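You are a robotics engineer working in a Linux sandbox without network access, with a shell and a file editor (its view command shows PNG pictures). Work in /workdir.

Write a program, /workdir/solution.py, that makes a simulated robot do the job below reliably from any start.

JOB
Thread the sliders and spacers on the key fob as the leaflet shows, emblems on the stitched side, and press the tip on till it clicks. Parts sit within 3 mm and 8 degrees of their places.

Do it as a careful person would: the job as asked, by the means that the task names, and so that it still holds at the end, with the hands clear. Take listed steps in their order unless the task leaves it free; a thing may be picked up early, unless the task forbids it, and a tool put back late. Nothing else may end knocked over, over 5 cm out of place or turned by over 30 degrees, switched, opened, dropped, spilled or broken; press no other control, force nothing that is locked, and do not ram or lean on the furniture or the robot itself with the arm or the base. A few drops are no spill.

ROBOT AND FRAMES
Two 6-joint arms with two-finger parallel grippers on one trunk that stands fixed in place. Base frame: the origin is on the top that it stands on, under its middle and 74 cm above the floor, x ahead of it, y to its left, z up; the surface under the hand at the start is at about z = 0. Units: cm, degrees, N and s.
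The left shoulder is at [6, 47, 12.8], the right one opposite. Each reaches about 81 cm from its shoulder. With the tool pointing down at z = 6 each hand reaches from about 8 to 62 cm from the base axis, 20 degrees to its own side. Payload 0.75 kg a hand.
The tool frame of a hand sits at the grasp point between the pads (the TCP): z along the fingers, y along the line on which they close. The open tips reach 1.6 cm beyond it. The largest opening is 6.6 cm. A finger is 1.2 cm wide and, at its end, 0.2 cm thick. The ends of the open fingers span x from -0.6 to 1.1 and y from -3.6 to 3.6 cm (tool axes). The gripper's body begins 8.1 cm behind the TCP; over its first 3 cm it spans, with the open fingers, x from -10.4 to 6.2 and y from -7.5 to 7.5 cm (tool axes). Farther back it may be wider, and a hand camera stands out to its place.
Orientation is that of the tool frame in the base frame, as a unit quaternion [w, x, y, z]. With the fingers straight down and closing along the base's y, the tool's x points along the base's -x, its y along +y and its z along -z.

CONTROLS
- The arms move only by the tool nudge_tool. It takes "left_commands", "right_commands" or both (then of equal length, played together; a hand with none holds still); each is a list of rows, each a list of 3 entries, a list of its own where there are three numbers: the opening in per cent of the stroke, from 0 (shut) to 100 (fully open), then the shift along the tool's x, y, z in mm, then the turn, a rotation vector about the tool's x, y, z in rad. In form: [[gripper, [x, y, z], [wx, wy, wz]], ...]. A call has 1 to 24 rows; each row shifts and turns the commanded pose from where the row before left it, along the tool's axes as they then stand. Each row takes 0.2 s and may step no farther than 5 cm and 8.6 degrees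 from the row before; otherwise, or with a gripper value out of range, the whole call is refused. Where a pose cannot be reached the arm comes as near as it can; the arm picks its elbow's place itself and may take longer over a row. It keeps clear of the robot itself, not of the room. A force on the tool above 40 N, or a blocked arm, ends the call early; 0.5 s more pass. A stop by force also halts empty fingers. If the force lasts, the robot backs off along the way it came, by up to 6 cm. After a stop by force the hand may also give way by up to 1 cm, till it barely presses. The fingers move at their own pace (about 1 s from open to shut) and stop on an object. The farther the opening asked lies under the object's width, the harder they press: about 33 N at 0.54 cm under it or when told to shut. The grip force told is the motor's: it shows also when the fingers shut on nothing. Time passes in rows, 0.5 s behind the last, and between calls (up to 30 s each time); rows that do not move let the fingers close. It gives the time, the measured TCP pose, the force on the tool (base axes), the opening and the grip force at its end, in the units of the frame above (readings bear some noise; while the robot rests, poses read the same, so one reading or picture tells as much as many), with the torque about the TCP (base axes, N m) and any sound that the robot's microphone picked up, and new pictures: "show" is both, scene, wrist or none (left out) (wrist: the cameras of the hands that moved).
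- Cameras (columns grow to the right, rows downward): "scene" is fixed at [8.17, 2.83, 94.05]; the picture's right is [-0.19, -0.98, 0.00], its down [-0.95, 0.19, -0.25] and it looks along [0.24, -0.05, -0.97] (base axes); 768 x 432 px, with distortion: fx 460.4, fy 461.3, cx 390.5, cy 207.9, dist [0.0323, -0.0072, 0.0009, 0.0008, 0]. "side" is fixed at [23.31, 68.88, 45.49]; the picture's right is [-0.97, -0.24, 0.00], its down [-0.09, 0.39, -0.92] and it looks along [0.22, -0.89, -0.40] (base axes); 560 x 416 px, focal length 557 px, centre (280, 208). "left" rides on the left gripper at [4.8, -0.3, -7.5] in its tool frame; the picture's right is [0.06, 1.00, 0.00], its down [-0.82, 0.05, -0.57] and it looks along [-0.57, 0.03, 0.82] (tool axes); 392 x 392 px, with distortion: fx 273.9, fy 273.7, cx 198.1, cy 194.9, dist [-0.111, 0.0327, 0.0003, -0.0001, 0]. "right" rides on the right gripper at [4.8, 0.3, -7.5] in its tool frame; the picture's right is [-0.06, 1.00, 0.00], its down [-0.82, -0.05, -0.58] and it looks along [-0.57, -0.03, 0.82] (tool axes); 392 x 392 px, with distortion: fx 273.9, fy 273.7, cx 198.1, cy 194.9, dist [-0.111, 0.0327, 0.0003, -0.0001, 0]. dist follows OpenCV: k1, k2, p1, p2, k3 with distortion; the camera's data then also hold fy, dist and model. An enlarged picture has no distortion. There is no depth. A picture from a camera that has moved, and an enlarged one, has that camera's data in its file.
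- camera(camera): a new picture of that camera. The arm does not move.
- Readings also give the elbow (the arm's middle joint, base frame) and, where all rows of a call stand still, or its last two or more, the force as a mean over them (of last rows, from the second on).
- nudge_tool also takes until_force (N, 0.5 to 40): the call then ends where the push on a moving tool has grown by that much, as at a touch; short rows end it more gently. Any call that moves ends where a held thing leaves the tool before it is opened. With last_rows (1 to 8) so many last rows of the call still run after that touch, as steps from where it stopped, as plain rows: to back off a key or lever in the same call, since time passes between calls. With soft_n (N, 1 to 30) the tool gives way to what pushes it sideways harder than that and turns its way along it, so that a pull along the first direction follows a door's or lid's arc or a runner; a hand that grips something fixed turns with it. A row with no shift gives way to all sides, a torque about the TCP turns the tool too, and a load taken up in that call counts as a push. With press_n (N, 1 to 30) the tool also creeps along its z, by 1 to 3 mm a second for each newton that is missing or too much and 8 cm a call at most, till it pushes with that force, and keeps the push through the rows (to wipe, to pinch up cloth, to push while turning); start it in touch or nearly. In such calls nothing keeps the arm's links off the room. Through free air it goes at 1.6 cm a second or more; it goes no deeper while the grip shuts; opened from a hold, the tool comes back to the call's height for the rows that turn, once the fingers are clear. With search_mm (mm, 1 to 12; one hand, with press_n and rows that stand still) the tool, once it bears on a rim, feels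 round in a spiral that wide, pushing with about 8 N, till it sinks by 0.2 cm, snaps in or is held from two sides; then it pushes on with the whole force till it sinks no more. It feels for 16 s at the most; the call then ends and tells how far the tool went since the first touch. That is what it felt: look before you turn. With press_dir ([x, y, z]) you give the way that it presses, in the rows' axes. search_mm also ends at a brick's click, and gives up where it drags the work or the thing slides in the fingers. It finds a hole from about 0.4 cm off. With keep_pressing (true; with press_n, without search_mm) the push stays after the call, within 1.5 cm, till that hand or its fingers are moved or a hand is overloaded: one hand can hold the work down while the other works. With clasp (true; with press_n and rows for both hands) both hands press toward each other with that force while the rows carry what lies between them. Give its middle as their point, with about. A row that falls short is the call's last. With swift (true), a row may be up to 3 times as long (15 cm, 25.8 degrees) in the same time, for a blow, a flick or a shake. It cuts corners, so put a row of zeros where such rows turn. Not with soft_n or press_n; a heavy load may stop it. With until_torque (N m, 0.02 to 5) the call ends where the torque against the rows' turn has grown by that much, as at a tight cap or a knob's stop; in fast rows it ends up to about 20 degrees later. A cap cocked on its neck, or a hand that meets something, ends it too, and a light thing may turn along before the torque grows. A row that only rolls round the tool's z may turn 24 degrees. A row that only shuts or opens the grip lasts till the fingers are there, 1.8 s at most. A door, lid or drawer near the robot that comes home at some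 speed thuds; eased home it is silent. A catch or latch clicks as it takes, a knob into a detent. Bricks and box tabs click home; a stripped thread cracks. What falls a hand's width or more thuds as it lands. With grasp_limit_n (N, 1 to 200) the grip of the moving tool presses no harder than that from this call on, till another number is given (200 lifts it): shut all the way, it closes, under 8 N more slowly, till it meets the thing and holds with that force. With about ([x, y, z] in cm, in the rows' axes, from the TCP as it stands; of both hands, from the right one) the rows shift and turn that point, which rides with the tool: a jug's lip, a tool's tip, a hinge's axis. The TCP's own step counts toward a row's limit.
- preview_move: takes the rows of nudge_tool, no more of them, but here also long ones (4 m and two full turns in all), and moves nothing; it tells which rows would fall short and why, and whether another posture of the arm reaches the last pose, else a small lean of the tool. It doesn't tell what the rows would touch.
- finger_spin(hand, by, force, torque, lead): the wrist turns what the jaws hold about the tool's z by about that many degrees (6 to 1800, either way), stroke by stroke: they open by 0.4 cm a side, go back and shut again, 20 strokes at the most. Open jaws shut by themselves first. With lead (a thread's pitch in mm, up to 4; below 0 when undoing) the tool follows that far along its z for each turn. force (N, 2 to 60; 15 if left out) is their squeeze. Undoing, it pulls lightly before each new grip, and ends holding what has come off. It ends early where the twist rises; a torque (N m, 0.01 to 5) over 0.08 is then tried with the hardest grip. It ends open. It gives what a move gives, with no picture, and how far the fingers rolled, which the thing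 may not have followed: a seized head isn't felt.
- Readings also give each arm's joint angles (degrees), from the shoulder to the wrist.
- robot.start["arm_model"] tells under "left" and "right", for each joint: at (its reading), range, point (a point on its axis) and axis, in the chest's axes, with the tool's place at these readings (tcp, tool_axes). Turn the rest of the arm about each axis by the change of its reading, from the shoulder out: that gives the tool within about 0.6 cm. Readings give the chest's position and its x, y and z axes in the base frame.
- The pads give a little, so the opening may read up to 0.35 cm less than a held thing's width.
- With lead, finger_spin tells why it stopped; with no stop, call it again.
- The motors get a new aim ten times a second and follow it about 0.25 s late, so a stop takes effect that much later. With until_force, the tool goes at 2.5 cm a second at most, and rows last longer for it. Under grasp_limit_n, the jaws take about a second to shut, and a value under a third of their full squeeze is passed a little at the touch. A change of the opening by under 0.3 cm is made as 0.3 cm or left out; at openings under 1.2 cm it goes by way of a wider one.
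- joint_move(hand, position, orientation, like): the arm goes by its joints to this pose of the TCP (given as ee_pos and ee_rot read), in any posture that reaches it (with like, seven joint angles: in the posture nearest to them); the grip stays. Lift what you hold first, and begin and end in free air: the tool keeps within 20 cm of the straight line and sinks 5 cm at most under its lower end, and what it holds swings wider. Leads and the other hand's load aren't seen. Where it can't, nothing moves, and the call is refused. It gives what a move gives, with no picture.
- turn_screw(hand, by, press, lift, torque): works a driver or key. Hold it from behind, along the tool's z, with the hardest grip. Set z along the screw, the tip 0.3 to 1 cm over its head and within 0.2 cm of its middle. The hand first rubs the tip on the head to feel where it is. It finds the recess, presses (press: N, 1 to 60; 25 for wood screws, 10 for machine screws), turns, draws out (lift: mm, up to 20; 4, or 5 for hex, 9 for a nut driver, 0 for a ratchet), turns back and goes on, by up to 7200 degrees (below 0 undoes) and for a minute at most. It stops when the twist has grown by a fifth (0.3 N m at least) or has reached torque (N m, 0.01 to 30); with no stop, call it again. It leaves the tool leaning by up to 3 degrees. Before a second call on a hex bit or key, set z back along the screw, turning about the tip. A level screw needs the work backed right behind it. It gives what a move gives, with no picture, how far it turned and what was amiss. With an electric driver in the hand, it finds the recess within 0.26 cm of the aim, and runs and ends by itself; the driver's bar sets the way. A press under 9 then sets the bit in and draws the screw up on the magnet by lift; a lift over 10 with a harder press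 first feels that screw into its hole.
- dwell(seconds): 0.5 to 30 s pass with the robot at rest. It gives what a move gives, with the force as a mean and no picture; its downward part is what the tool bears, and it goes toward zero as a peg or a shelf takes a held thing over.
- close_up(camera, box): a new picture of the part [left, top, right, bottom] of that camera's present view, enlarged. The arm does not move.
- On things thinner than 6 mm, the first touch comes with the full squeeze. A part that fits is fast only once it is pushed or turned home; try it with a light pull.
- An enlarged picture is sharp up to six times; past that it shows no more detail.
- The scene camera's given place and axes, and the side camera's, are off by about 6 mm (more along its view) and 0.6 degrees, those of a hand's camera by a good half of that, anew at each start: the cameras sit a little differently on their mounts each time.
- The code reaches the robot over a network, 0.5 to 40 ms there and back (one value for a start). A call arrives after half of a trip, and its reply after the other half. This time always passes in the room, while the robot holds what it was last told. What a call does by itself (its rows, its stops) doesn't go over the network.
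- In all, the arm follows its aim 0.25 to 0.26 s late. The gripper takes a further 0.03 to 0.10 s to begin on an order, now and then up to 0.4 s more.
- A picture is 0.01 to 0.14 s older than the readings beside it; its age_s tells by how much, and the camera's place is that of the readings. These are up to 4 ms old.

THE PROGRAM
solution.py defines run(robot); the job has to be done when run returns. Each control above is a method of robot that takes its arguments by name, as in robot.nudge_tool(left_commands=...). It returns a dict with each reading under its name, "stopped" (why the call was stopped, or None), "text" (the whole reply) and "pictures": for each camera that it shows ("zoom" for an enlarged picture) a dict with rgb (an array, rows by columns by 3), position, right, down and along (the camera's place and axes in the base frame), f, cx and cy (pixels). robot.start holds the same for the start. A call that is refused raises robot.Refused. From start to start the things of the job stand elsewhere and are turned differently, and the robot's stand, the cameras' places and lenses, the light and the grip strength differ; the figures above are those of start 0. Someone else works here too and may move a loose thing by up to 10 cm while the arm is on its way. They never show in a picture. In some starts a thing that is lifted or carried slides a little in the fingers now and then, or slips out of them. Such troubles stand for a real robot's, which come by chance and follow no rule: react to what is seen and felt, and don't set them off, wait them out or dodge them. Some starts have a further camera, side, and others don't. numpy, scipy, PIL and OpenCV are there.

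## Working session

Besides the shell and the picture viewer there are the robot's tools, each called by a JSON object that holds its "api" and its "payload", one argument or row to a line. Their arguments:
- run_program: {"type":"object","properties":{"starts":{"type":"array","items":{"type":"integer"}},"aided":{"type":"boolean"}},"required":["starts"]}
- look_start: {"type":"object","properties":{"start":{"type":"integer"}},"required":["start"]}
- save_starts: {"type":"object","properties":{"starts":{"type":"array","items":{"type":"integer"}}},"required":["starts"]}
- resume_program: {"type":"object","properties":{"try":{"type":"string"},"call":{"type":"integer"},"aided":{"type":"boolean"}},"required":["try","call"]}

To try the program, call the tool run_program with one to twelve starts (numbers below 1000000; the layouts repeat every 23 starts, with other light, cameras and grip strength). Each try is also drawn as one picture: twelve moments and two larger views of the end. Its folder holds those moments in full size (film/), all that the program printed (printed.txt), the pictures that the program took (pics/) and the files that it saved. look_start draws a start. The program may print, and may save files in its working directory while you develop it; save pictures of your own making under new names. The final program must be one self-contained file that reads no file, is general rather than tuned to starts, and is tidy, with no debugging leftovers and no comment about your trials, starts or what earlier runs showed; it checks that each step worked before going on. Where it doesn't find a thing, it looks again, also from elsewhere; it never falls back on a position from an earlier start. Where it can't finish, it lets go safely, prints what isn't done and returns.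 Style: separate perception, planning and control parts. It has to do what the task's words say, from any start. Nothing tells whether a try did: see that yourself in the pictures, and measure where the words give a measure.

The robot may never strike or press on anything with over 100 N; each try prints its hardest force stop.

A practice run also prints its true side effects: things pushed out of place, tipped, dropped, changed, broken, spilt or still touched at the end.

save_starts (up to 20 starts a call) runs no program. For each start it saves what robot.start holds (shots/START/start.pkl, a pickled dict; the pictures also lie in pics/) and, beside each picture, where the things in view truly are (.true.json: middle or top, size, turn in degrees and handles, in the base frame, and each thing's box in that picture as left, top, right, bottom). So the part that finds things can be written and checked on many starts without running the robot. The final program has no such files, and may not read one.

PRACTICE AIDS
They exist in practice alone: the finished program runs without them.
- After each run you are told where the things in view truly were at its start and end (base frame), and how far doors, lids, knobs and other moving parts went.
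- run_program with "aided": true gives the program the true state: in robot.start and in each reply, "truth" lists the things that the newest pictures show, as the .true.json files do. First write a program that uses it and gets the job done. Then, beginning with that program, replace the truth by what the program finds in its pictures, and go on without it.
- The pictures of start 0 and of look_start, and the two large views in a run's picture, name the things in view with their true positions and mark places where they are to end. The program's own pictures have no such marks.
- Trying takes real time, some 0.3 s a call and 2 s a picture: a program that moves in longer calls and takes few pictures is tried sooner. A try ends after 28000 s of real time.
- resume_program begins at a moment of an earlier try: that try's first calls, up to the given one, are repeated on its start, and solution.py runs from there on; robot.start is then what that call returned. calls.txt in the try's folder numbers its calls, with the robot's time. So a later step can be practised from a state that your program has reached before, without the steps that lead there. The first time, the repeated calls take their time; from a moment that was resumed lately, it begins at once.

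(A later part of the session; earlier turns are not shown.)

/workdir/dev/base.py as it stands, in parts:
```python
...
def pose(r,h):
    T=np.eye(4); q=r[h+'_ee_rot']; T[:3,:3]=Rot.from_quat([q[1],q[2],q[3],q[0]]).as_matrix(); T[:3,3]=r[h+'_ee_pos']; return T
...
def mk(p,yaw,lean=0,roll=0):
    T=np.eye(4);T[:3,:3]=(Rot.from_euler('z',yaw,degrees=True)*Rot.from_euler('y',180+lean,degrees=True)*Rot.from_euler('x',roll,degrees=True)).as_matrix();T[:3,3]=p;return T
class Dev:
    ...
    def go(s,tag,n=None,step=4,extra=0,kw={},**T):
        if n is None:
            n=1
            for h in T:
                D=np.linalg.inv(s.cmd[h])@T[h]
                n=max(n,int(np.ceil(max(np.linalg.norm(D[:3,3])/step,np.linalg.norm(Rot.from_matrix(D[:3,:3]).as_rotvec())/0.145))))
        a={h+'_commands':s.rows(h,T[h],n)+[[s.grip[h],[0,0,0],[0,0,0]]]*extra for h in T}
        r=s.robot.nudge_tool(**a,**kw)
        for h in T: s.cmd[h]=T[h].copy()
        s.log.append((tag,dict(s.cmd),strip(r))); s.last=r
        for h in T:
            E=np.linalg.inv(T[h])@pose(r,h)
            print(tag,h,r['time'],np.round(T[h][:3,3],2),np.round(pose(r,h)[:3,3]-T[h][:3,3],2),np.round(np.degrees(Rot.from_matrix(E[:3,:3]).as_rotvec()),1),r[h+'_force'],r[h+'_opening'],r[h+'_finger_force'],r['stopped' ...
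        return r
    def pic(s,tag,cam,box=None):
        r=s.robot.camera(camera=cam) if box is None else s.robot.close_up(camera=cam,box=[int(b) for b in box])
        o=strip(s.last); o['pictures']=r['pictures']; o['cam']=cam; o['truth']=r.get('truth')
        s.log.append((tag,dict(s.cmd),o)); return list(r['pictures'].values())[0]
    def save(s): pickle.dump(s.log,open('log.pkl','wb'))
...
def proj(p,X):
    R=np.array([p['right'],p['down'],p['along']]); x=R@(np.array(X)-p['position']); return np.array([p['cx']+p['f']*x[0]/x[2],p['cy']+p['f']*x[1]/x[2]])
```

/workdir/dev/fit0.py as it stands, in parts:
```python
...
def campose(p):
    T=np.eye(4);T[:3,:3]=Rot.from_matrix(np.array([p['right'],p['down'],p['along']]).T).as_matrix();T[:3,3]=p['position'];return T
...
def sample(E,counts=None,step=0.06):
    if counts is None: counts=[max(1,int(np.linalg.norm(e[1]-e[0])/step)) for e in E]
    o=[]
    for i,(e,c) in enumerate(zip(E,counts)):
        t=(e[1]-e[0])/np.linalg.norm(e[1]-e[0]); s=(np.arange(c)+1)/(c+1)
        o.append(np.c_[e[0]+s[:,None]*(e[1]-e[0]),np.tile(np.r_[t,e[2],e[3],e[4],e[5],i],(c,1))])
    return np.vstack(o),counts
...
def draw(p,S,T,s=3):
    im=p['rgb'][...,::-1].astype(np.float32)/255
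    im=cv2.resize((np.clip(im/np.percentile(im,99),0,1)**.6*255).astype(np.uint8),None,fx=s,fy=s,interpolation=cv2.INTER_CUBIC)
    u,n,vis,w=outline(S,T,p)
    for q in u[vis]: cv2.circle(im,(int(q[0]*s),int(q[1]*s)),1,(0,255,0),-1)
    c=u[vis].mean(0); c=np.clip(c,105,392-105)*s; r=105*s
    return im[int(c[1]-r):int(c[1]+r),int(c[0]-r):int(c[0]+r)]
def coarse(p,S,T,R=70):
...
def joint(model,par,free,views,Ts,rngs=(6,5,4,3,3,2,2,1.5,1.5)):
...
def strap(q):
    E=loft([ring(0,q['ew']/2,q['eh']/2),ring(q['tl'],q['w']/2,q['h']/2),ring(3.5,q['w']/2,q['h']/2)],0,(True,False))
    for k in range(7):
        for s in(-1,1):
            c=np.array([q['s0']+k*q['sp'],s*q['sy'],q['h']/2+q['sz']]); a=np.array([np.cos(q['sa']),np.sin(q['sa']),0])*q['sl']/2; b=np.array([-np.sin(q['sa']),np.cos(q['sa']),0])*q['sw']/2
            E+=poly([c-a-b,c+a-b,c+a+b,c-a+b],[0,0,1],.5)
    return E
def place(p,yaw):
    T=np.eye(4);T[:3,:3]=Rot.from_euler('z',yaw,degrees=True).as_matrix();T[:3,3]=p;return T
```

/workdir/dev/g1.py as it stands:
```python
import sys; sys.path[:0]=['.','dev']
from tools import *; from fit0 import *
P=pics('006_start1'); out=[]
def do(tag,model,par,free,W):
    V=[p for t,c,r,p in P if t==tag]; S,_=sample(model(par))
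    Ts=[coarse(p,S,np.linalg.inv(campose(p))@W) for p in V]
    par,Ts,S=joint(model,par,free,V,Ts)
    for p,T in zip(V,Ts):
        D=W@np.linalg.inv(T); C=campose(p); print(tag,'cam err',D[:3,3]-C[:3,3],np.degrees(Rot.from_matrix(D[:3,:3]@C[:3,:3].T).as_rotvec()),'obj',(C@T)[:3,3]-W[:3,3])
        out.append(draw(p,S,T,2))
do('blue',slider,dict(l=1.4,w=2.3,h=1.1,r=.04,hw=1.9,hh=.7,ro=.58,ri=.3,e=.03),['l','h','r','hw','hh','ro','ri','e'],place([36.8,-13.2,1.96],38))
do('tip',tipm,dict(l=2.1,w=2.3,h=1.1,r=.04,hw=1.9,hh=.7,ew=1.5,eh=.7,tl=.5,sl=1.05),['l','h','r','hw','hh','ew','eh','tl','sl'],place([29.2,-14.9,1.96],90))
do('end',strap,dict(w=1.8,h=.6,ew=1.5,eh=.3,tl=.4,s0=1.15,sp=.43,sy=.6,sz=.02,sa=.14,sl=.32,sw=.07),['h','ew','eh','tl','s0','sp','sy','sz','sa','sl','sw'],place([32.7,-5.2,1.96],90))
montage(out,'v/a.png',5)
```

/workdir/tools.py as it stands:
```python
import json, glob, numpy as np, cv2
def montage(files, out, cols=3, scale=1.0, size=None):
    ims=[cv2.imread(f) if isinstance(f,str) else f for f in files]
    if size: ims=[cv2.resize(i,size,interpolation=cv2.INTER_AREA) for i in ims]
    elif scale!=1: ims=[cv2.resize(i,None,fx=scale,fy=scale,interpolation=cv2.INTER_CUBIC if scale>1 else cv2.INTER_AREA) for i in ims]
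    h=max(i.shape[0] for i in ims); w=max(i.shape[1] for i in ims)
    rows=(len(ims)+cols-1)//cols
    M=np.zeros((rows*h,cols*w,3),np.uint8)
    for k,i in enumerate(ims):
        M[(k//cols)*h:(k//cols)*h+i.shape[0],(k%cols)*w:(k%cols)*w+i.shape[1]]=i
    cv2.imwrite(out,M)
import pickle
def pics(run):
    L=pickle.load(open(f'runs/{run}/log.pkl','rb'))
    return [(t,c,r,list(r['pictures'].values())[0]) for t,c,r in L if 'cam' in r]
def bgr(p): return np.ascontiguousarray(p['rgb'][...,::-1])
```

View /workdir/v/a.png

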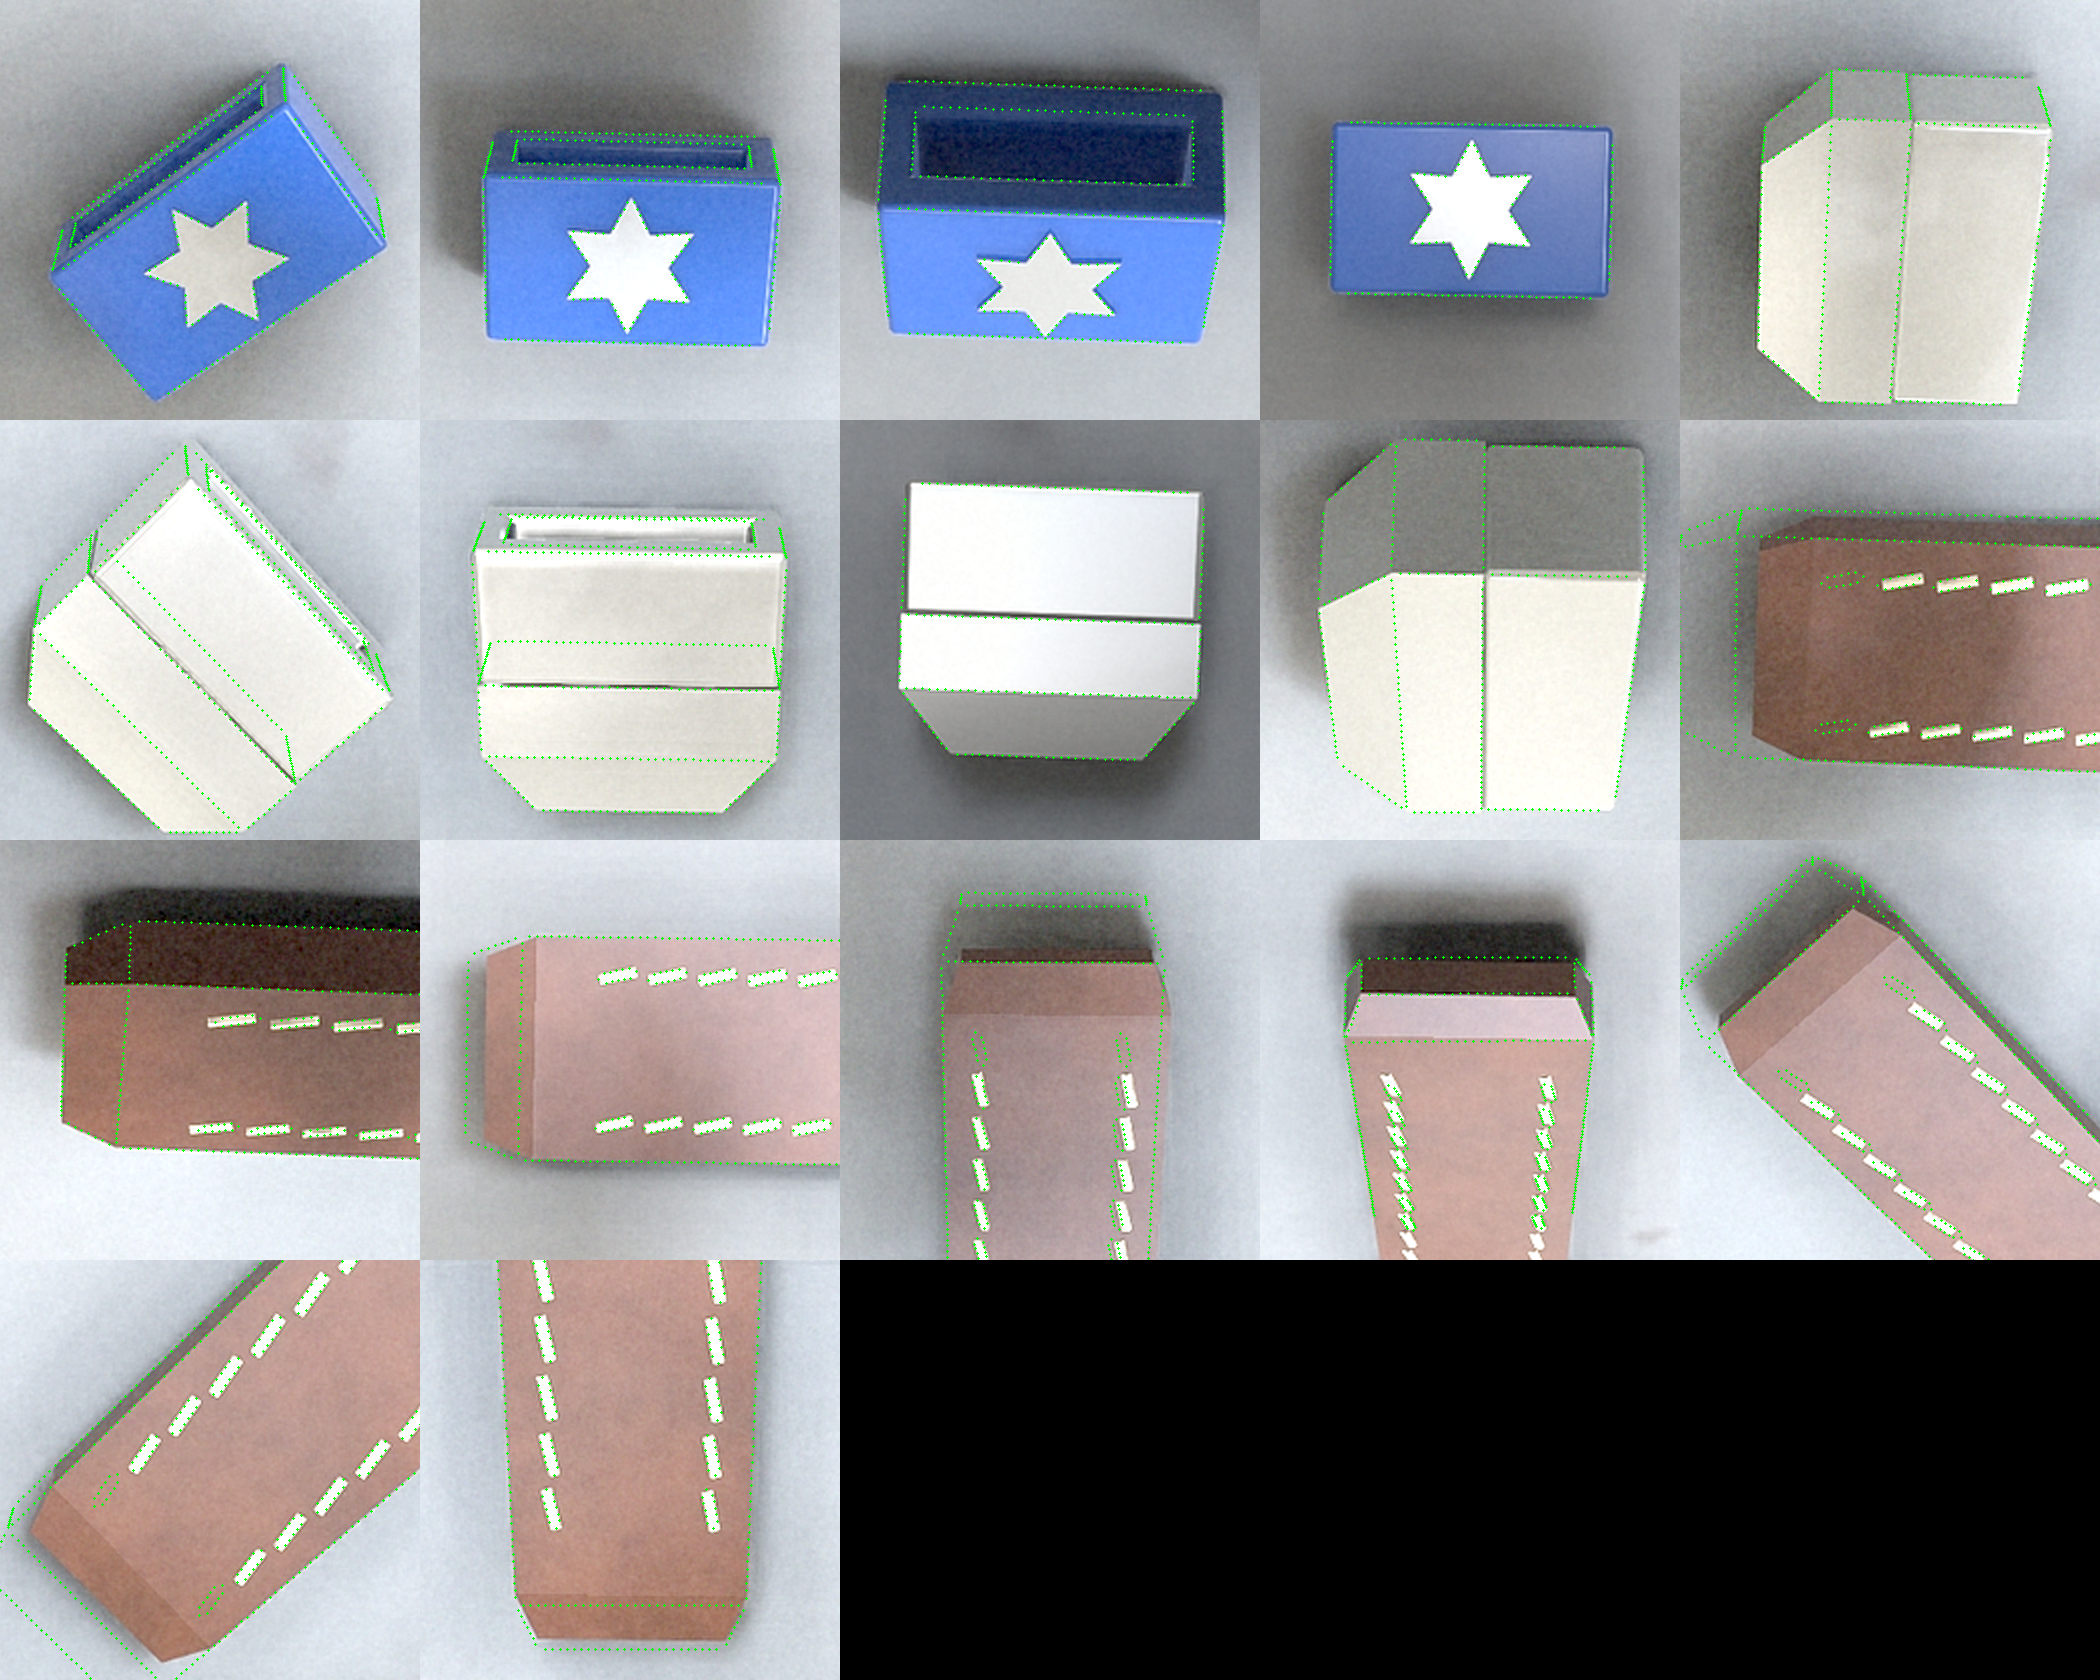

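```bash
cd /workdir; python3 - <<'EOF'
s=open('dev/g1.py').read()
s=s[:s.index("do('blue'")]+'''
V=[p for t,c,r,p in P if t=='end']; W=place([32.7,-5.2,1.96],90)
par=dict(w=1.8,h=.55,ew=1.5,eh=.3,tl=.4,s0=1.0,sp=.40,sy=.6,sz=.01,sa=.21,sl=.3,sw=.08)
bare=lambda q: strap(q)[:16]
S,_=sample(bare(par),step=.03)
Ts=[]
for p in V:
    C=campose(p); C[:3,:3]=Rot.from_rotvec(np.radians([-2,-.5,4])).as_matrix()@C[:3,:3]
    Ts.append(coarse(p,S,np.linalg.inv(C)@W,110))
par,Ts,S=joint(bare,par,['h','ew','eh','tl'],V,Ts)
for s0 in (1.05,1.15):
    par['s0']=s0
    par2,Ts2,S=joint(strap,par,['h','ew','eh','tl','s0','sp','sy','sz','sa','sl','sw'],V,Ts,(5,4,4,3,3,2,2,1.5,1.5))
for p,T in zip(V,Ts2):
    D=W@np.linalg.inv(T); C=campose(p); print('cam err',D[:3,3]-C[:3,3],np.degrees(Rot.from_matrix(D[:3,:3]@C[:3,:3].T).as_rotvec()),'obj',(C@T)[:3,3]-W[:3,3])
    out.append(draw(p,S,T,2))
montage(out,'v/a.png',4,scale=.7)
'''
open('dev/g2.py','w').write(s)
EOF
python3 dev/g2.py
cat > dev/e3.py <<'EOF'
def zoom_at(d,tag,h,X,half):
    T=pose(d.last,h); s=1 if h=='right' else -1
    o=np.array([4.8,.3*s,-7.5]); R=np.array([[-.06*s,1,0],[-.82,-.05*s,-.575],[-.57,-.03*s,.82]])
    x=R@((np.array(X)-T[:3,3])@T[:3,:3]-o); u=np.array([198,195])+274*x[:2]/x[2]
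    u=np.clip(u,half,392-half)
    return d.pic(tag,h,[u[0]-half,u[1]-half,u[0]+half,u[1]+half])
def run(robot):
    d=Dev(robot)
    park=dict(left=mk([26,48,22],0),right=mk([26,-48,22],0))
    d.go('park',**park)
    p=d.pic('scene','scene')
    things={}
    for t in d.truth+d.log[-1][2]['truth']: things[(t['name'],tuple(t['centre']))]=t
    parts=[t for t in things.values() if any(k in t['name'] for k in('slider','spacer','tip'))]
    def tile(tag,X,w):
        u=proj(p,X); x0=np.clip(u[0]-w,0,768-2*w); y0=np.clip(u[1]-w*.5625,0,432-1.125*w)
        d.pic(tag,'scene',[x0,y0,x0+2*w,y0+1.125*w])
    for t in parts: tile(('tile',t),t['centre'],64 if 'fob' not in t['name'] else 100)
    for h,s in (('left',1),('right',-1)):
        mine=sorted([t for t in parts if (t['centre'][1]+4*('fob' in t['name'])>0)==(s>0)],key=lambda t:-s*t['centre'][1])
        d.grip[h]=62
        for i,t in enumerate(mine):
            X=np.array(t['centre']); fob='fob' in t['name']
            v=X[:2]-[6,47*s]; az=np.degrees(np.arctan2(v[1],v[0])); far=np.linalg.norm(v)
            T=mk(X,az+(-25*s if i%2 else 20*s),-float(np.clip((far-50)*1.6,0,28)) if X[0]<47 else -28)
            T[:3,3]-=T[:3,2]*(6.5 if not fob else 12); T[2,3]=max(T[2,3],7)
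            d.go('look',**{h:T}); zoom_at(d,('look',t),h,X,75 if not fob else 160)
            if i==0: d.pic('fingers',h,[100,80,300,280])
        d.go('park',**{h:park[h]})
    d.save()
EOF
sed -i 's/^            print(tag,h/            if r["stopped"]: print(tag,h/' dev/base.py
cat dev/base.py dev/e3.py > solution.py
```

```text
{'w': 1.8, 'h': 0.516, 'ew': 1.503, 'eh': 0.228, 'tl': 0.409, 's0': 1.0, 'sp': 0.4, 'sy': 0.6, 'sz': 0.01, 'sa': 0.21, 'sl': 0.3, 'sw': 0.08} rms 0.34811577915530106
{'w': 1.8, 'h': 0.504, 'ew': 1.508, 'eh': 0.23, 'tl': 0.413, 's0': 1.085, 'sp': 0.4, 'sy': 0.597, 'sz': 0.032, 'sa': 0.212, 'sl': 0.302, 'sw': 0.08} rms 0.32508571409030806
{'w': 1.8, 'h': 0.502, 'ew': 1.508, 'eh': 0.25, 'tl': 0.412, 's0': 1.084, 'sp': 0.4, 'sy': 0.597, 'sz': 0.032, 'sa': 0.212, 'sl': 0.303, 'sw': 0.08} rms 0.32254319303250406
cam err [ 0.273 -0.135  0.365] [-2.092  1.388  4.057] obj [ 0.011  0.227 -0.25 ]
cam err [-1.18   0.287  0.552] [-3.664 -1.963  3.006] obj [ 0.9   -0.348 -0.932]
cam err [-1.144  3.042  1.482] [-10.762  -4.372   4.519] obj [-0.161 -0.226 -1.865]
cam err [2.978 0.803 1.732] [-6.042  9.244  8.14 ] obj [-0.179  0.774 -1.445]
cam err [0.087 0.26  0.182] [-2.915 -2.766  3.731] obj [0.189 0.037 0.253]
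cam err [0.377 0.254 0.324] [-2.55   0.249  3.995] obj [-0.095  0.06  -0.163]
cam err [0.115 0.21  0.069] [-2.276  0.629  3.975] obj [-0.225  0.067 -0.176]
cam err [-0.047  0.414 -0.086] [-2.198 -0.762  4.119] obj [-0.469  0.092 -0.096]
```

View /workdir/v/a.png

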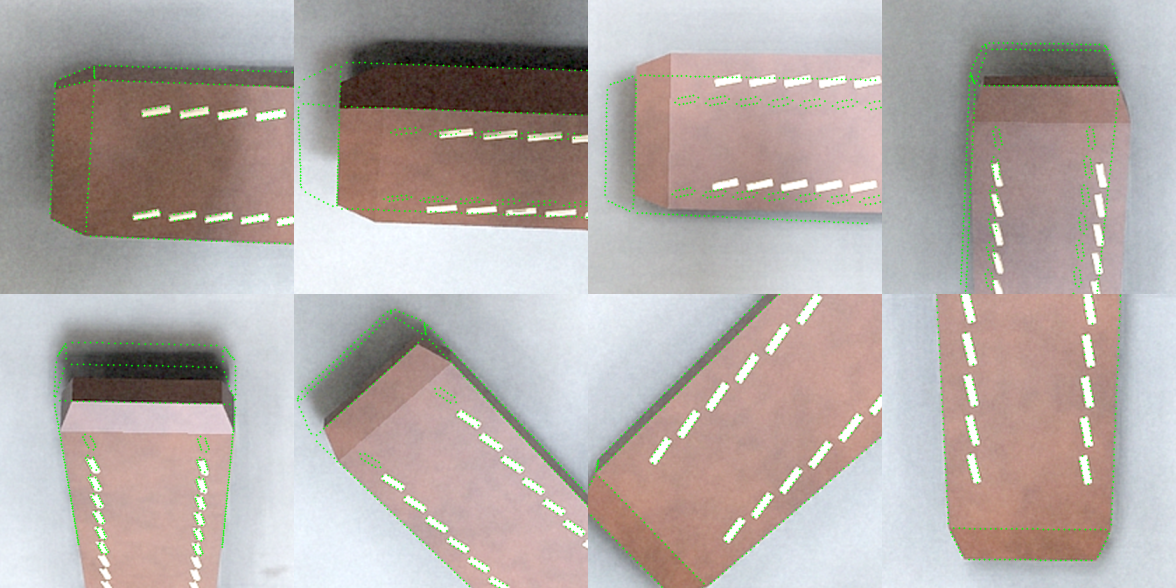

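{"api": "run_program", "payload": {
  "starts": [23,2,4,5,6,9,13,15,18,19,8,17],
  "aided": true
}}

```text
start 23: the program ran to its end; ended at 31 s after 39 calls; force stops 0; side effects: none; picture: runs/007_start23/film.png
truly, at the start (base frame, cm): slider key fob middle [32.5, -7.0, 2.0], turned 90.0 degrees; blue slider middle [51.1, -18.7, 0.6], turned -86.0 degrees; brass spacer middle [46.8, -6.9, 2.0], turned 166.0 degrees; white slider middle [40.7, -9.3, 2.0], turned 59.0 degrees; brass spacer middle [50.9, -13.3, 0.4], turned -75.0 degrees; red slider middle [45.5, -11.4, 2.0], turned -171.0 degrees; brass spacer middle [28.2, 16.5, 2.0], turned 102.0 degrees; yellow slider middle [41.3, 8.4, 2.0], turned -55.0 degrees; brass spacer middle [40.9, 0.5, 2.0], turned 64.0 degrees; green slider middle [25.1, 8.9, 2.0], turned -66.0 degrees; silver strap tip middle [29.0, -25.5, 2.0], turned -90.0 degrees; key fob board middle [35.5, -8.5, 0.7], turned -90.0 degrees; key fob leaflet middle [64.8, -3.1, 13.3], turned -90.0 degrees; yellow duster middle [31.2, 45.9, 2.3], its own corners [[42.1, 48.5, 0.2], [32.7, 46.9, 0.1], [23.5, 36.8, 0.1], [33.2, 48.8, 6.2]], 20% lying open
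truly, at the end (base frame, cm): slider key fob middle [32.5, -7.0, 2.0], turned 90.0 degrees; blue slider middle [51.1, -18.7, 0.6], turned -86.0 degrees; brass spacer middle [46.8, -6.9, 2.0], turned 166.0 degrees; white slider middle [40.7, -9.3, 2.0], turned 59.0 degrees; brass spacer middle [50.9, -13.3, 0.4], turned -75.0 degrees; red slider middle [45.5, -11.4, 2.0], turned -171.0 degrees; brass spacer middle [28.2, 16.5, 2.0], turned 102.0 degrees; yellow slider middle [41.3, 8.4, 2.0], turned -55.0 degrees; brass spacer middle [40.9, 0.5, 2.0], turned 64.0 degrees; green slider middle [25.1, 8.9, 2.0], turned -66.0 degrees; silver strap tip middle [29.0, -25.5, 2.0], turned -90.0 degrees; yellow duster middle [31.2, 45.9, 2.3], its own corners [[42.1, 48.5, 0.2], [32.7, 46.9, 0.1], [23.5, 36.8, 0.1], [33.2, 48.8, 6.2]], 20% lying open

start 2: the program ran to its end; ended at 30 s after 39 calls; force stops 0; side effects: none; picture: runs/007_start2/film.png
truly, at the start (base frame, cm): slider key fob middle [32.5, 3.0, 2.0], turned 90.0 degrees; blue slider middle [40.6, 2.2, 2.0], turned 165.0 degrees; brass spacer middle [40.5, 11.7, 2.0], turned -4.0 degrees; white slider middle [51.0, 6.9, 1.2], turned -106.0 degrees; brass spacer middle [50.6, -7.4, 0.6], turned -155.0 degrees; red slider middle [40.7, -8.4, 2.0], turned 132.0 degrees; brass spacer middle [26.5, 23.9, 2.0], turned 54.0 degrees; yellow slider middle [46.5, 22.8, 2.0], turned -168.0 degrees; brass spacer middle [45.4, -0.9, 2.0], turned 171.0 degrees; green slider middle [29.0, 18.5, 2.0], turned -90.0 degrees; silver strap tip middle [29.0, -15.5, 2.0], turned -90.0 degrees; key fob board middle [35.5, 1.5, 0.7], turned -90.0 degrees; key fob leaflet middle [65.8, -0.6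, 13.3], turned -95.0 degrees; yellow duster middle [31.2, 55.9, 2.3], its own corners [[42.1, 58.5, 0.2], [32.7, 56.9, 0.1], [23.5, 46.8, 0.1], [33.2, 58.8, 6.2]], 20% lying open
truly, at the end (base frame, cm): slider key fob middle [32.5, 3.0, 2.0], turned 90.0 degrees; blue slider middle [40.6, 2.2, 2.0], turned 165.0 degrees; brass spacer middle [40.5, 11.7, 2.0], turned -4.0 degrees; white slider middle [51.0, 6.9, 1.2], turned -106.0 degrees; brass spacer middle [50.6, -7.4, 0.6], turned -155.0 degrees; red slider middle [40.7, -8.4, 2.0], turned 132.0 degrees; brass spacer middle [26.5, 23.9, 2.0], turned 54.0 degrees; yellow slider middle [46.5, 22.8, 2.0], turned -168.0 degrees; brass spacer middle [45.4, -0.9, 2.0], turned 171.0 degrees; green slider middle [29.0, 18.5, 2.0], turned -90.0 degrees; silver strap tip middle [29.0, -15.5, 2.0], turned -90.0 degrees; yellow duster middle [31.2, 55.9, 2.3], its own corners [[42.1, 58.5, 0.2], [32.7, 56.9, 0.1], [23.5, 46.8, 0.1], [33.2, 58.8, 6.2]], 20% lying open

start 4: the program ran to its end; ended at 29 s after 39 calls; force stops 0; side effects: none; picture: runs/007_start4/film.png
truly, at the start (base frame, cm): slider key fob middle [32.4, 3.4, 2.0], turned 88.0 degrees; blue slider middle [46.9, -7.6, 2.0], turned 149.0 degrees; brass spacer middle [45.3, -14.5, 2.0], turned 25.0 degrees; white slider middle [51.3, 9.6, 1.2], turned -76.0 degrees; brass spacer middle [41.9, -1.4, 2.0], turned -49.0 degrees; red slider middle [51.4, 16.1, 0.7], turned 32.0 degrees; brass spacer middle [34.7, 29.4, 2.0], turned 73.0 degrees; yellow slider middle [45.5, -2.6, 2.0], turned -169.0 degrees; brass spacer middle [38.6, 3.8, 2.0], turned 38.0 degrees; green slider middle [31.7, 24.4, 2.0], turned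 -126.0 degrees; silver strap tip middle [28.3, -15.0, 2.0], turned -92.0 degrees; key fob board middle [35.3, 1.8, 0.7], turned -92.0 degrees; key fob leaflet middle [65.9, -0.4, 13.3], turned -93.0 degrees
truly, at the end (base frame, cm): slider key fob middle [32.4, 3.4, 2.0], turned 88.0 degrees; blue slider middle [46.9, -7.6, 2.0], turned 149.0 degrees; brass spacer middle [45.3, -14.5, 2.0], turned 25.0 degrees; white slider middle [51.3, 9.6, 1.2], turned -76.0 degrees; brass spacer middle [41.9, -1.4, 2.0], turned -49.0 degrees; red slider middle [51.4, 16.1, 0.7], turned 32.0 degrees; brass spacer middle [34.7, 29.4, 2.0], turned 73.0 degrees; yellow slider middle [45.5, -2.6, 2.0], turned -169.0 degrees; brass spacer middle [38.6, 3.8, 2.0], turned 38.0 degrees; green slider middle [31.7, 24.4, 2.0], turned -126.0 degrees; silver strap tip middle [28.3, -15.0, 2.0], turned -92.0 degrees; yellow duster middle [31.2, 55.9, 2.3], its own corners [[42.1, 58.5, 0.2], [32.7, 56.8, 0.1], [23.5, 46.8, 0.1], [33.3, 58.8, 6.2]], 20% lying open

start 5: the program ran to its end; ended at 31 s after 39 calls; force stops 0; side effects: none; picture: runs/007_start5/film.png
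truly, at the start (base frame, cm): slider key fob middle [32.5, -7.0, 2.0], turned 90.0 degrees; blue slider middle [45.2, -23.7, 2.0], turned 17.0 degrees; brass spacer middle [51.2, 11.3, 0.4], turned -166.0 degrees; white slider middle [42.1, -19.0, 2.0], turned -68.0 degrees; brass spacer middle [50.6, 2.2, 0.6], turned 176.0 degrees; red slider middle [37.5, -26.4, 2.0], turned 165.0 degrees; brass spacer middle [34.6, 12.7, 2.0], turned 147.0 degrees; yellow slider middle [51.2, -11.6, 0.6], turned -44.0 degrees; brass spacer middle [41.5, -11.6, 2.0], turned -64.0 degrees; green slider middle [34.2, 18.6, 2.0], turned -93.0 degrees; silver strap tip middle [29.0, -25.5, 2.0], turned -90.0 degrees; key fob board middle [35.5, -8.5, 0.7], turned -90.0 degrees; key fob leaflet middle [66.9, -9.3, 13.3], turned -90.0 degrees; yellow duster middle [31.2, 45.9, 2.3], its own corners [[42.1, 48.5, 0.2], [32.7, 46.9, 0.1], [23.5, 36.8, 0.1], [33.2, 48.8, 6.2]], 20% lying open
truly, at the end (base frame, cm): slider key fob middle [32.5, -7.0, 2.0], turned 90.0 degrees; blue slider middle [45.2, -23.7, 2.0], turned 17.0 degrees; brass spacer middle [51.2, 11.3, 0.4], turned -166.0 degrees; white slider middle [42.1, -19.0, 2.0], turned -68.0 degrees; brass spacer middle [50.6, 2.2, 0.6], turned 176.0 degrees; red slider middle [37.5, -26.4, 2.0], turned 165.0 degrees; brass spacer middle [34.6, 12.7, 2.0], turned 147.0 degrees; yellow slider middle [51.2, -11.6, 0.6], turned -44.0 degrees; brass spacer middle [41.5, -11.6, 2.0], turned -64.0 degrees; green slider middle [34.2, 18.6, 2.0], turned -93.0 degrees; silver strap tip middle [29.0, -25.5, 2.0], turned -90.0 degrees; yellow duster middle [31.2, 45.9, 2.3], its own corners [[42.1, 48.5, 0.2], [32.7, 46.9, 0.1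], [23.5, 36.8, 0.1], [33.2, 48.8, 6.2]], 20% lying open

start 6: the program ran to its end; ended at 32 s after 39 calls; force stops 0; side effects: none; picture: runs/007_start6/film.png
truly, at the start (base frame, cm): slider key fob middle [31.3, 9.3, 2.0], turned 85.0 degrees; blue slider middle [44.1, -10.3, 2.0], turned -160.0 degrees; brass spacer middle [38.3, 16.9, 2.0], turned -5.0 degrees; white slider middle [46.9, -2.0, 2.0], turned -123.0 degrees; brass spacer middle [36.0, 4.1, 2.0], turned 57.0 degrees; red slider middle [38.8, -4.6, 2.0], turned 161.0 degrees; brass spacer middle [35.1, 30.5, 2.0], turned 56.0 degrees; yellow slider middle [49.3, 10.6, 0.7], turned 175.0 degrees; brass spacer middle [48.9, 17.3, 2.0], turned 151.0 degrees; green slider middle [31.1, 26.6, 2.0], turned -148.0 degrees; silver strap tip middle [26.2, -8.8, 2.0], turned -95.0 degrees; key fob board middle [34.2, 7.6, 0.7], turned -95.0 degrees; yellow duster middle [31.2, 55.9, 2.3], its own corners [[42.1, 58.5, 0.2], [32.7, 56.8, 0.1], [23.5, 46.8, 0.1], [33.3, 58.8, 6.2]], 20% lying open; key fob leaflet middle [66.9, 1.0, 13.3], turned -86.0 degrees
truly, at the end (base frame, cm): slider key fob middle [31.3, 9.3, 2.0], turned 85.0 degrees; blue slider middle [44.1, -10.3, 2.0], turned -160.0 degrees; brass spacer middle [38.3, 16.9, 2.0], turned -5.0 degrees; white slider middle [46.9, -2.0, 2.0], turned -123.0 degrees; brass spacer middle [36.0, 4.1, 2.0], turned 57.0 degrees; red slider middle [38.8, -4.6, 2.0], turned 161.0 degrees; brass spacer middle [35.1, 30.5, 2.0], turned 56.0 degrees; yellow slider middle [49.3, 10.6, 0.7], turned 175.0 degrees; brass spacer middle [48.9, 17.3, 2.0], turned 151.0 degrees; green slider middle [31.1, 26.6, 2.0], turned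 -148.0 degrees; silver strap tip middle [26.2, -8.8, 2.0], turned -95.0 degrees; yellow duster middle [31.2, 55.9, 2.3], its own corners [[42.1, 58.5, 0.2], [32.7, 56.8, 0.1], [23.5, 46.8, 0.1], [33.3, 58.8, 6.2]], 20% lying open

start 9: the program ran to its end; ended at 31 s after 39 calls; force stops 0; side effects: none; picture: runs/007_start9/film.png
truly, at the start (base frame, cm): slider key fob middle [32.6, 6.8, 2.0], turned 91.0 degrees; blue slider middle [47.1, 1.5, 2.0], turned 163.0 degrees; brass spacer middle [45.0, 12.6, 2.0], turned 67.0 degrees; white slider middle [36.9, 0.1, 2.0], turned 74.0 degrees; brass spacer middle [50.8, 16.0, 0.4], turned -82.0 degrees; red slider middle [43.0, -15.1, 2.0], turned 21.0 degrees; brass spacer middle [32.9, 32.1, 2.0], turned 104.0 degrees; yellow slider middle [43.4, -1.2, 2.0], turned 111.0 degrees; brass spacer middle [42.6, -10.7, 2.0], turned -141.0 degrees; green slider middle [25.2, 30.5, 2.0], turned 46.0 degrees; silver strap tip middle [29.5, -11.9, 2.0], turned -89.0 degrees; key fob board middle [35.6, 5.3, 0.7], turned -89.0 degrees; key fob leaflet middle [63.6, 4.1, 13.3], turned -89.0 degrees
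truly, at the end (base frame, cm): slider key fob middle [32.6, 6.8, 2.0], turned 91.0 degrees; blue slider middle [47.1, 1.5, 2.0], turned 163.0 degrees; brass spacer middle [45.0, 12.6, 2.0], turned 67.0 degrees; white slider middle [36.9, 0.1, 2.0], turned 74.0 degrees; brass spacer middle [50.8, 16.0, 0.4], turned -82.0 degrees; red slider middle [43.0, -15.1, 2.0], turned 21.0 degrees; brass spacer middle [32.9, 32.1, 2.0], turned 104.0 degrees; yellow slider middle [43.4, -1.2, 2.0], turned 111.0 degrees; brass spacer middle [42.6, -10.7, 2.0], turned -141.0 degrees; green slider middle [25.2, 30.5, 2.0], turned 46.0 degrees; silver strap tip middle [29.5, -11.9, 2.0], turned -89.0 degrees; yellow duster middle [31.2, 60.9, 2.3], its own corners [[42.1, 63.5, 0.2], [32.7, 61.8, 0.1], [23.5, 51.8, 0.1], [33.3, 63.8, 6.2]], 20% lying open

start 13: the program ran to its end; ended at 30 s after 39 calls; force stops 0; side effects: none; picture: runs/007_start13/film.png
truly, at the start (base frame, cm): slider key fob middle [32.5, 3.0, 2.0], turned 90.0 degrees; blue slider middle [38.2, -3.1, 2.0], turned -53.0 degrees; brass spacer middle [49.4, 7.2, 2.0], turned -170.0 degrees; white slider middle [39.2, -12.9, 2.0], turned -140.0 degrees; brass spacer middle [50.7, -15.9, 1.2], turned -90.0 degrees; red slider middle [51.0, -12.6, 0.6], turned 18.0 degrees; brass spacer middle [28.2, 22.9, 2.0], turned -11.0 degrees; yellow slider middle [42.4, -4.1, 2.0], turned 125.0 degrees; brass spacer middle [45.5, -19.8, 2.0], turned -52.0 degrees; green slider middle [28.9, 28.8, 2.0], turned 110.0 degrees; silver strap tip middle [29.0, -15.5, 2.0], turned -90.0 degrees; key fob board middle [35.5, 1.5, 0.7], turned -90.0 degrees; key fob leaflet middle [65.5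, -6.4, 13.3], turned -96.0 degrees
truly, at the end (base frame, cm): slider key fob middle [32.5, 3.0, 2.0], turned 90.0 degrees; blue slider middle [38.2, -3.1, 2.0], turned -53.0 degrees; brass spacer middle [49.4, 7.2, 2.0], turned -170.0 degrees; white slider middle [39.2, -12.9, 2.0], turned -140.0 degrees; brass spacer middle [50.7, -15.9, 1.2], turned -90.0 degrees; red slider middle [51.0, -12.6, 0.6], turned 18.0 degrees; brass spacer middle [28.2, 22.9, 2.0], turned -11.0 degrees; yellow slider middle [42.4, -4.1, 2.0], turned 125.0 degrees; brass spacer middle [45.5, -19.8, 2.0], turned -52.0 degrees; green slider middle [28.9, 28.8, 2.0], turned 110.0 degrees; silver strap tip middle [29.0, -15.5, 2.0], turned -90.0 degrees; yellow duster middle [31.2, 55.9, 2.3], its own corners [[42.1, 58.5, 0.2], [32.7, 56.8, 0.1], [23.5, 46.8, 0.1], [33.3, 58.8, 6.2]], 20% lying open

start 15: the program ran to its end; ended at 30 s after 39 calls; force stops 0; side effects: none; picture: runs/007_start15/film.png
truly, at the start (base frame, cm): slider key fob middle [32.5, -7.0, 2.0], turned 90.0 degrees; blue slider middle [37.0, -30.4, 2.0], turned 162.0 degrees; brass spacer middle [37.5, 2.7, 2.0], turned -5.0 degrees; white slider middle [40.4, -16.0, 2.0], turned 167.0 degrees; brass spacer middle [38.0, -11.3, 2.0], turned 163.0 degrees; red slider middle [50.4, -29.4, 1.2], turned -90.0 degrees; brass spacer middle [30.0, 17.8, 2.0], turned -169.0 degrees; yellow slider middle [46.3, -11.8, 2.0], turned -179.0 degrees; brass spacer middle [45.5, -6.5, 2.0], turned -89.0 degrees; green slider middle [36.8, 13.7, 2.0], turned -31.0 degrees; silver strap tip middle [29.0, -25.5, 2.0], turned -90.0 degrees; key fob board middle [35.5, -8.5, 0.7], turned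 -90.0 degrees; key fob leaflet middle [65.6, -5.4, 13.3], turned -91.0 degrees
truly, at the end (base frame, cm): slider key fob middle [32.5, -7.0, 2.0], turned 90.0 degrees; blue slider middle [37.0, -30.4, 2.0], turned 162.0 degrees; brass spacer middle [37.5, 2.7, 2.0], turned -5.0 degrees; white slider middle [40.4, -16.0, 2.0], turned 167.0 degrees; brass spacer middle [38.0, -11.3, 2.0], turned 163.0 degrees; red slider middle [50.4, -29.4, 1.2], turned -90.0 degrees; brass spacer middle [30.0, 17.8, 2.0], turned -169.0 degrees; yellow slider middle [46.3, -11.8, 2.0], turned -179.0 degrees; brass spacer middle [45.5, -6.5, 2.0], turned -89.0 degrees; green slider middle [36.8, 13.7, 2.0], turned -31.0 degrees; silver strap tip middle [29.0, -25.5, 2.0], turned -90.0 degrees; yellow duster middle [31.2, 45.9, 2.3], its own corners [[42.1, 48.5, 0.2], [32.7, 46.9, 0.1], [23.5, 36.8, 0.1], [33.2, 48.8, 6.2]], 20% lying open

start 18: the program ran to its end; ended at 30 s after 39 calls; force stops 0; side effects: none; picture: runs/007_start18/film.png
truly, at the start (base frame, cm): slider key fob middle [32.3, -5.0, 2.0], turned 91.0 degrees; blue slider middle [48.9, 3.2, 2.0], turned 49.0 degrees; brass spacer middle [45.9, -11.0, 2.0], turned 148.0 degrees; white slider middle [40.5, -6.9, 2.0], turned 123.0 degrees; brass spacer middle [43.1, 0.7, 2.0], turned 131.0 degrees; red slider middle [39.5, 3.2, 2.0], turned 17.0 degrees; brass spacer middle [33.6, 18.7, 2.0], turned -107.0 degrees; yellow slider middle [48.1, -22.5, 2.0], turned -61.0 degrees; brass spacer middle [50.2, -3.3, 0.4], turned 172.0 degrees; green slider middle [28.5, 20.8, 2.0], turned 115.0 degrees; silver strap tip middle [29.0, -23.6, 2.0], turned -89.0 degrees; key fob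 board middle [35.3, -6.5, 0.7], turned -89.0 degrees; key fob leaflet middle [62.5, -18.8, 13.3], turned -92.0 degrees; yellow duster middle [31.2, 45.9, 2.3], its own corners [[42.1, 48.5, 0.2], [32.7, 46.9, 0.1], [23.5, 36.8, 0.1], [33.2, 48.8, 6.2]], 20% lying open
truly, at the end (base frame, cm): slider key fob middle [32.3, -5.0, 2.0], turned 91.0 degrees; blue slider middle [48.9, 3.2, 2.0], turned 49.0 degrees; brass spacer middle [45.9, -11.0, 2.0], turned 148.0 degrees; white slider middle [40.5, -6.9, 2.0], turned 123.0 degrees; brass spacer middle [43.1, 0.7, 2.0], turned 131.0 degrees; red slider middle [39.5, 3.2, 2.0], turned 17.0 degrees; brass spacer middle [33.6, 18.7, 2.0], turned -107.0 degrees; yellow slider middle [48.1, -22.5, 2.0], turned -61.0 degrees; brass spacer middle [50.2, -3.3, 0.4], turned 172.0 degrees; green slider middle [28.5, 20.8, 2.0], turned 115.0 degrees; silver strap tip middle [29.0, -23.6, 2.0], turned -89.0 degrees; yellow duster middle [31.2, 45.9, 2.3], its own corners [[42.1, 48.5, 0.2], [32.7, 46.9, 0.1], [23.5, 36.8, 0.1], [33.2, 48.8, 6.2]], 20% lying open

start 19: the program ran to its end; ended at 31 s after 39 calls; force stops 0; side effects: none; picture: runs/007_start19/film.png
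truly, at the start (base frame, cm): slider key fob middle [31.7, 11.3, 2.0], turned 90.0 degrees; blue slider middle [51.5, -0.6, 0.6], turned 160.0 degrees; brass spacer middle [47.2, 16.5, 2.0], turned -20.0 degrees; white slider middle [49.9, 27.6, 1.2], turned -92.0 degrees; brass spacer middle [41.6, -10.8, 2.0], turned 75.0 degrees; red slider middle [41.6, -3.4, 2.0], turned -30.0 degrees; brass spacer middle [28.3, 31.6, 2.0], turned -134.0 degrees; yellow slider middle [36.9, -6.3, 2.0], turned 144.0 degrees; brass spacer middle [46.4, 12.5, 2.0], turned 6.0 degrees; green slider middle [33.9, 35.3, 2.0], turned -121.0 degrees; silver strap tip middle [28.3, -7.2, 2.0], turned -90.0 degrees; key fob board middle [34.7, 9.9, 0.7], turned -90.0 degrees; key fob leaflet middle [65.7, 5.1, 13.3], turned -85.0 degrees; yellow duster middle [31.2, 60.9, 2.3], its own corners [[42.1, 63.5, 0.2], [32.7, 61.9, 0.1], [23.5, 51.8, 0.1], [33.2, 63.8, 6.2]], 20% lying open
truly, at the end (base frame, cm): slider key fob middle [31.7, 11.3, 2.0], turned 90.0 degrees; blue slider middle [51.5, -0.6, 0.6], turned 160.0 degrees; brass spacer middle [47.2, 16.5, 2.0], turned -20.0 degrees; white slider middle [49.9, 27.6, 1.2], turned -92.0 degrees; brass spacer middle [41.6, -10.8, 2.0], turned 75.0 degrees; red slider middle [41.6, -3.4, 2.0], turned -30.0 degrees; brass spacer middle [28.3, 31.6, 2.0], turned -134.0 degrees; yellow slider middle [36.9, -6.3, 2.0], turned 144.0 degrees; brass spacer middle [46.4, 12.5, 2.0], turned 6.0 degrees; green slider middle [33.9, 35.3, 2.0], turned -121.0 degrees; silver strap tip middle [28.3, -7.2, 2.0], turned -90.0 degrees; yellow duster middle [31.2, 60.9, 2.3], its own corners [[42.1, 63.5, 0.2], [32.7, 61.9, 0.1], [23.5, 51.8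, 0.1], [33.2, 63.8, 6.2]], 20% lying open; key fob board middle [34.7, 9.9, 0.7], turned -90.0 degrees

start 8: the program ran to its end; ended at 32 s after 39 calls; force stops 0; side effects: none; picture: runs/007_start8/film.png
truly, at the start (base frame, cm): slider key fob middle [32.0, 6.2, 2.0], turned 89.0 degrees; blue slider middle [39.7, 9.2, 2.0], turned -11.0 degrees; brass spacer middle [47.9, 9.1, 2.0], turned -152.0 degrees; white slider middle [43.1, 19.7, 2.0], turned 163.0 degrees; brass spacer middle [42.1, -2.1, 2.0], turned -106.0 degrees; red slider middle [36.5, -0.2, 2.0], turned 47.0 degrees; brass spacer middle [35.0, 34.5, 2.0], turned 115.0 degrees; yellow slider middle [47.4, -6.6, 2.0], turned 175.0 degrees; brass spacer middle [42.6, 0.6, 2.0], turned -81.0 degrees; green slider middle [31.1, 25.9, 2.0], turned -154.0 degrees; silver strap tip middle [28.0, -12.3, 2.0], turned -92.0 degrees; key fob board middle [35.0, 4.6, 0.7], turned -92.0 degrees; key fob leaflet middle [62.2, 13.2, 13.3], turned -92.0 degrees; yellow duster middle [31.2, 60.9, 2.3], its own corners [[42.1, 63.5, 0.2], [32.7, 61.8, 0.1], [23.5, 51.8, 0.1], [33.3, 63.8, 6.2]], 20% lying open
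truly, at the end (base frame, cm): slider key fob middle [32.0, 6.2, 2.0], turned 89.0 degrees; blue slider middle [39.7, 9.2, 2.0], turned -11.0 degrees; brass spacer middle [47.9, 9.1, 2.0], turned -152.0 degrees; white slider middle [43.1, 19.7, 2.0], turned 163.0 degrees; brass spacer middle [42.1, -2.1, 2.0], turned -106.0 degrees; red slider middle [36.5, -0.2, 2.0], turned 47.0 degrees; brass spacer middle [35.0, 34.5, 2.0], turned 115.0 degrees; yellow slider middle [47.4, -6.6, 2.0], turned 175.0 degrees; brass spacer middle [42.6, 0.6, 2.0], turned -81.0 degrees; green slider middle [31.1, 25.9, 2.0], turned -154.0 degrees; silver strap tip middle [28.0, -12.3, 2.0], turned -92.0 degrees; yellow duster middle [31.2, 60.9, 2.3], its own corners [[42.1, 63.5, 0.2], [32.7, 61.8, 0.1], [23.5, 51.8, 0.1], [33.3, 63.8, 6.2]], 20% lying open

start 17: the program ran to its end; ended at 31 s after 39 calls; force stops 0; side effects: none; picture: runs/007_start17/film.png
truly, at the start (base frame, cm): slider key fob middle [31.4, 3.3, 2.0], turned 89.0 degrees; blue slider middle [37.0, -6.7, 2.0], turned -76.0 degrees; brass spacer middle [51.4, 7.8, 0.6], turned 1.0 degrees; white slider middle [38.3, 13.8, 2.0], turned -114.0 degrees; brass spacer middle [47.6, 13.3, 2.0], turned 73.0 degrees; red slider middle [42.0, -0.8, 2.0], turned -168.0 degrees; brass spacer middle [34.2, 19.1, 2.0], turned -113.0 degrees; yellow slider middle [49.3, -2.8, 0.6], turned 9.0 degrees; brass spacer middle [36.0, 10.2, 2.0], turned -160.0 degrees; green slider middle [34.2, 24.1, 2.0], turned 154.0 degrees; silver strap tip middle [27.6, -15.1, 2.0], turned -91.0 degrees; key fob board middle [34.4, 1.8, 0.7], turned -91.0 degrees; key fob leaflet middle [65.7, -8.4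, 13.3], turned -85.0 degrees; yellow duster middle [31.2, 55.9, 2.3], its own corners [[42.1, 58.5, 0.2], [32.7, 56.9, 0.1], [23.5, 46.8, 0.1], [33.2, 58.8, 6.2]], 20% lying open
truly, at the end (base frame, cm): slider key fob middle [31.4, 3.3, 2.0], turned 89.0 degrees; blue slider middle [37.0, -6.7, 2.0], turned -76.0 degrees; brass spacer middle [51.4, 7.8, 0.6], turned 1.0 degrees; white slider middle [38.3, 13.8, 2.0], turned -114.0 degrees; brass spacer middle [47.6, 13.3, 2.0], turned 73.0 degrees; red slider middle [42.0, -0.8, 2.0], turned -168.0 degrees; brass spacer middle [34.2, 19.1, 2.0], turned -113.0 degrees; yellow slider middle [49.3, -2.8, 0.6], turned 9.0 degrees; brass spacer middle [36.0, 10.2, 2.0], turned -160.0 degrees; green slider middle [34.2, 24.1, 2.0], turned 154.0 degrees; silver strap tip middle [25.9, -8.8, 2.0], turned -129.0 degrees; yellow duster middle [31.2, 55.9, 2.3], its own corners [[42.1, 58.5, 0.2], [32.7, 56.9, 0.1], [23.5, 46.8, 0.1], [33.2, 58.8, 6.2]], 20% lying open
```

```bash
cd /workdir; stat -c '%n %y' runs/007*/printed.txt | cut -c1-50; python3 -c "
from tools import *
import os
ims=[];im2=[]
for run in sorted(glob.glob('runs/007*')):
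    P=pics(os.path.basename(run))
    for t,c,r,p in P:
        if t[0]=='look' and 'fob' not in t[1]['name'] and 'tip' not in t[1]['name'] and (t[1]['tilt']!=0):
            ims.append(bgr(p))
        if t[0]=='tile' and 'fob' not in t[1]['name'] and 'tip' not in t[1]['name'] and (t[1]['tilt']!=0):
            im2.append(bgr(p)[116:316,284:484])
montage(ims,'v/a.png',6,size=(260,260))
montage(im2,'v/b.png',6)
"
```

```text
runs/007_start13/printed.txt 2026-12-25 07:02:02.4
runs/007_start15/printed.txt 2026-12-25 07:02:03.0
runs/007_start17/printed.txt 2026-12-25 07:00:06.2
runs/007_start18/printed.txt 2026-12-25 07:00:07.4
runs/007_start19/printed.txt 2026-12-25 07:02:02.8
runs/007_start2/printed.txt 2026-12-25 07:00:09.66
runs/007_start23/printed.txt 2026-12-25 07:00:59.8
runs/007_start4/printed.txt 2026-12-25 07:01:00.68
runs/007_start5/printed.txt 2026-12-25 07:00:56.78
runs/007_start6/printed.txt 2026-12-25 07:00:56.87
runs/007_start8/printed.txt 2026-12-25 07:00:07.47
runs/007_start9/printed.txt 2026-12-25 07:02:00.25
```

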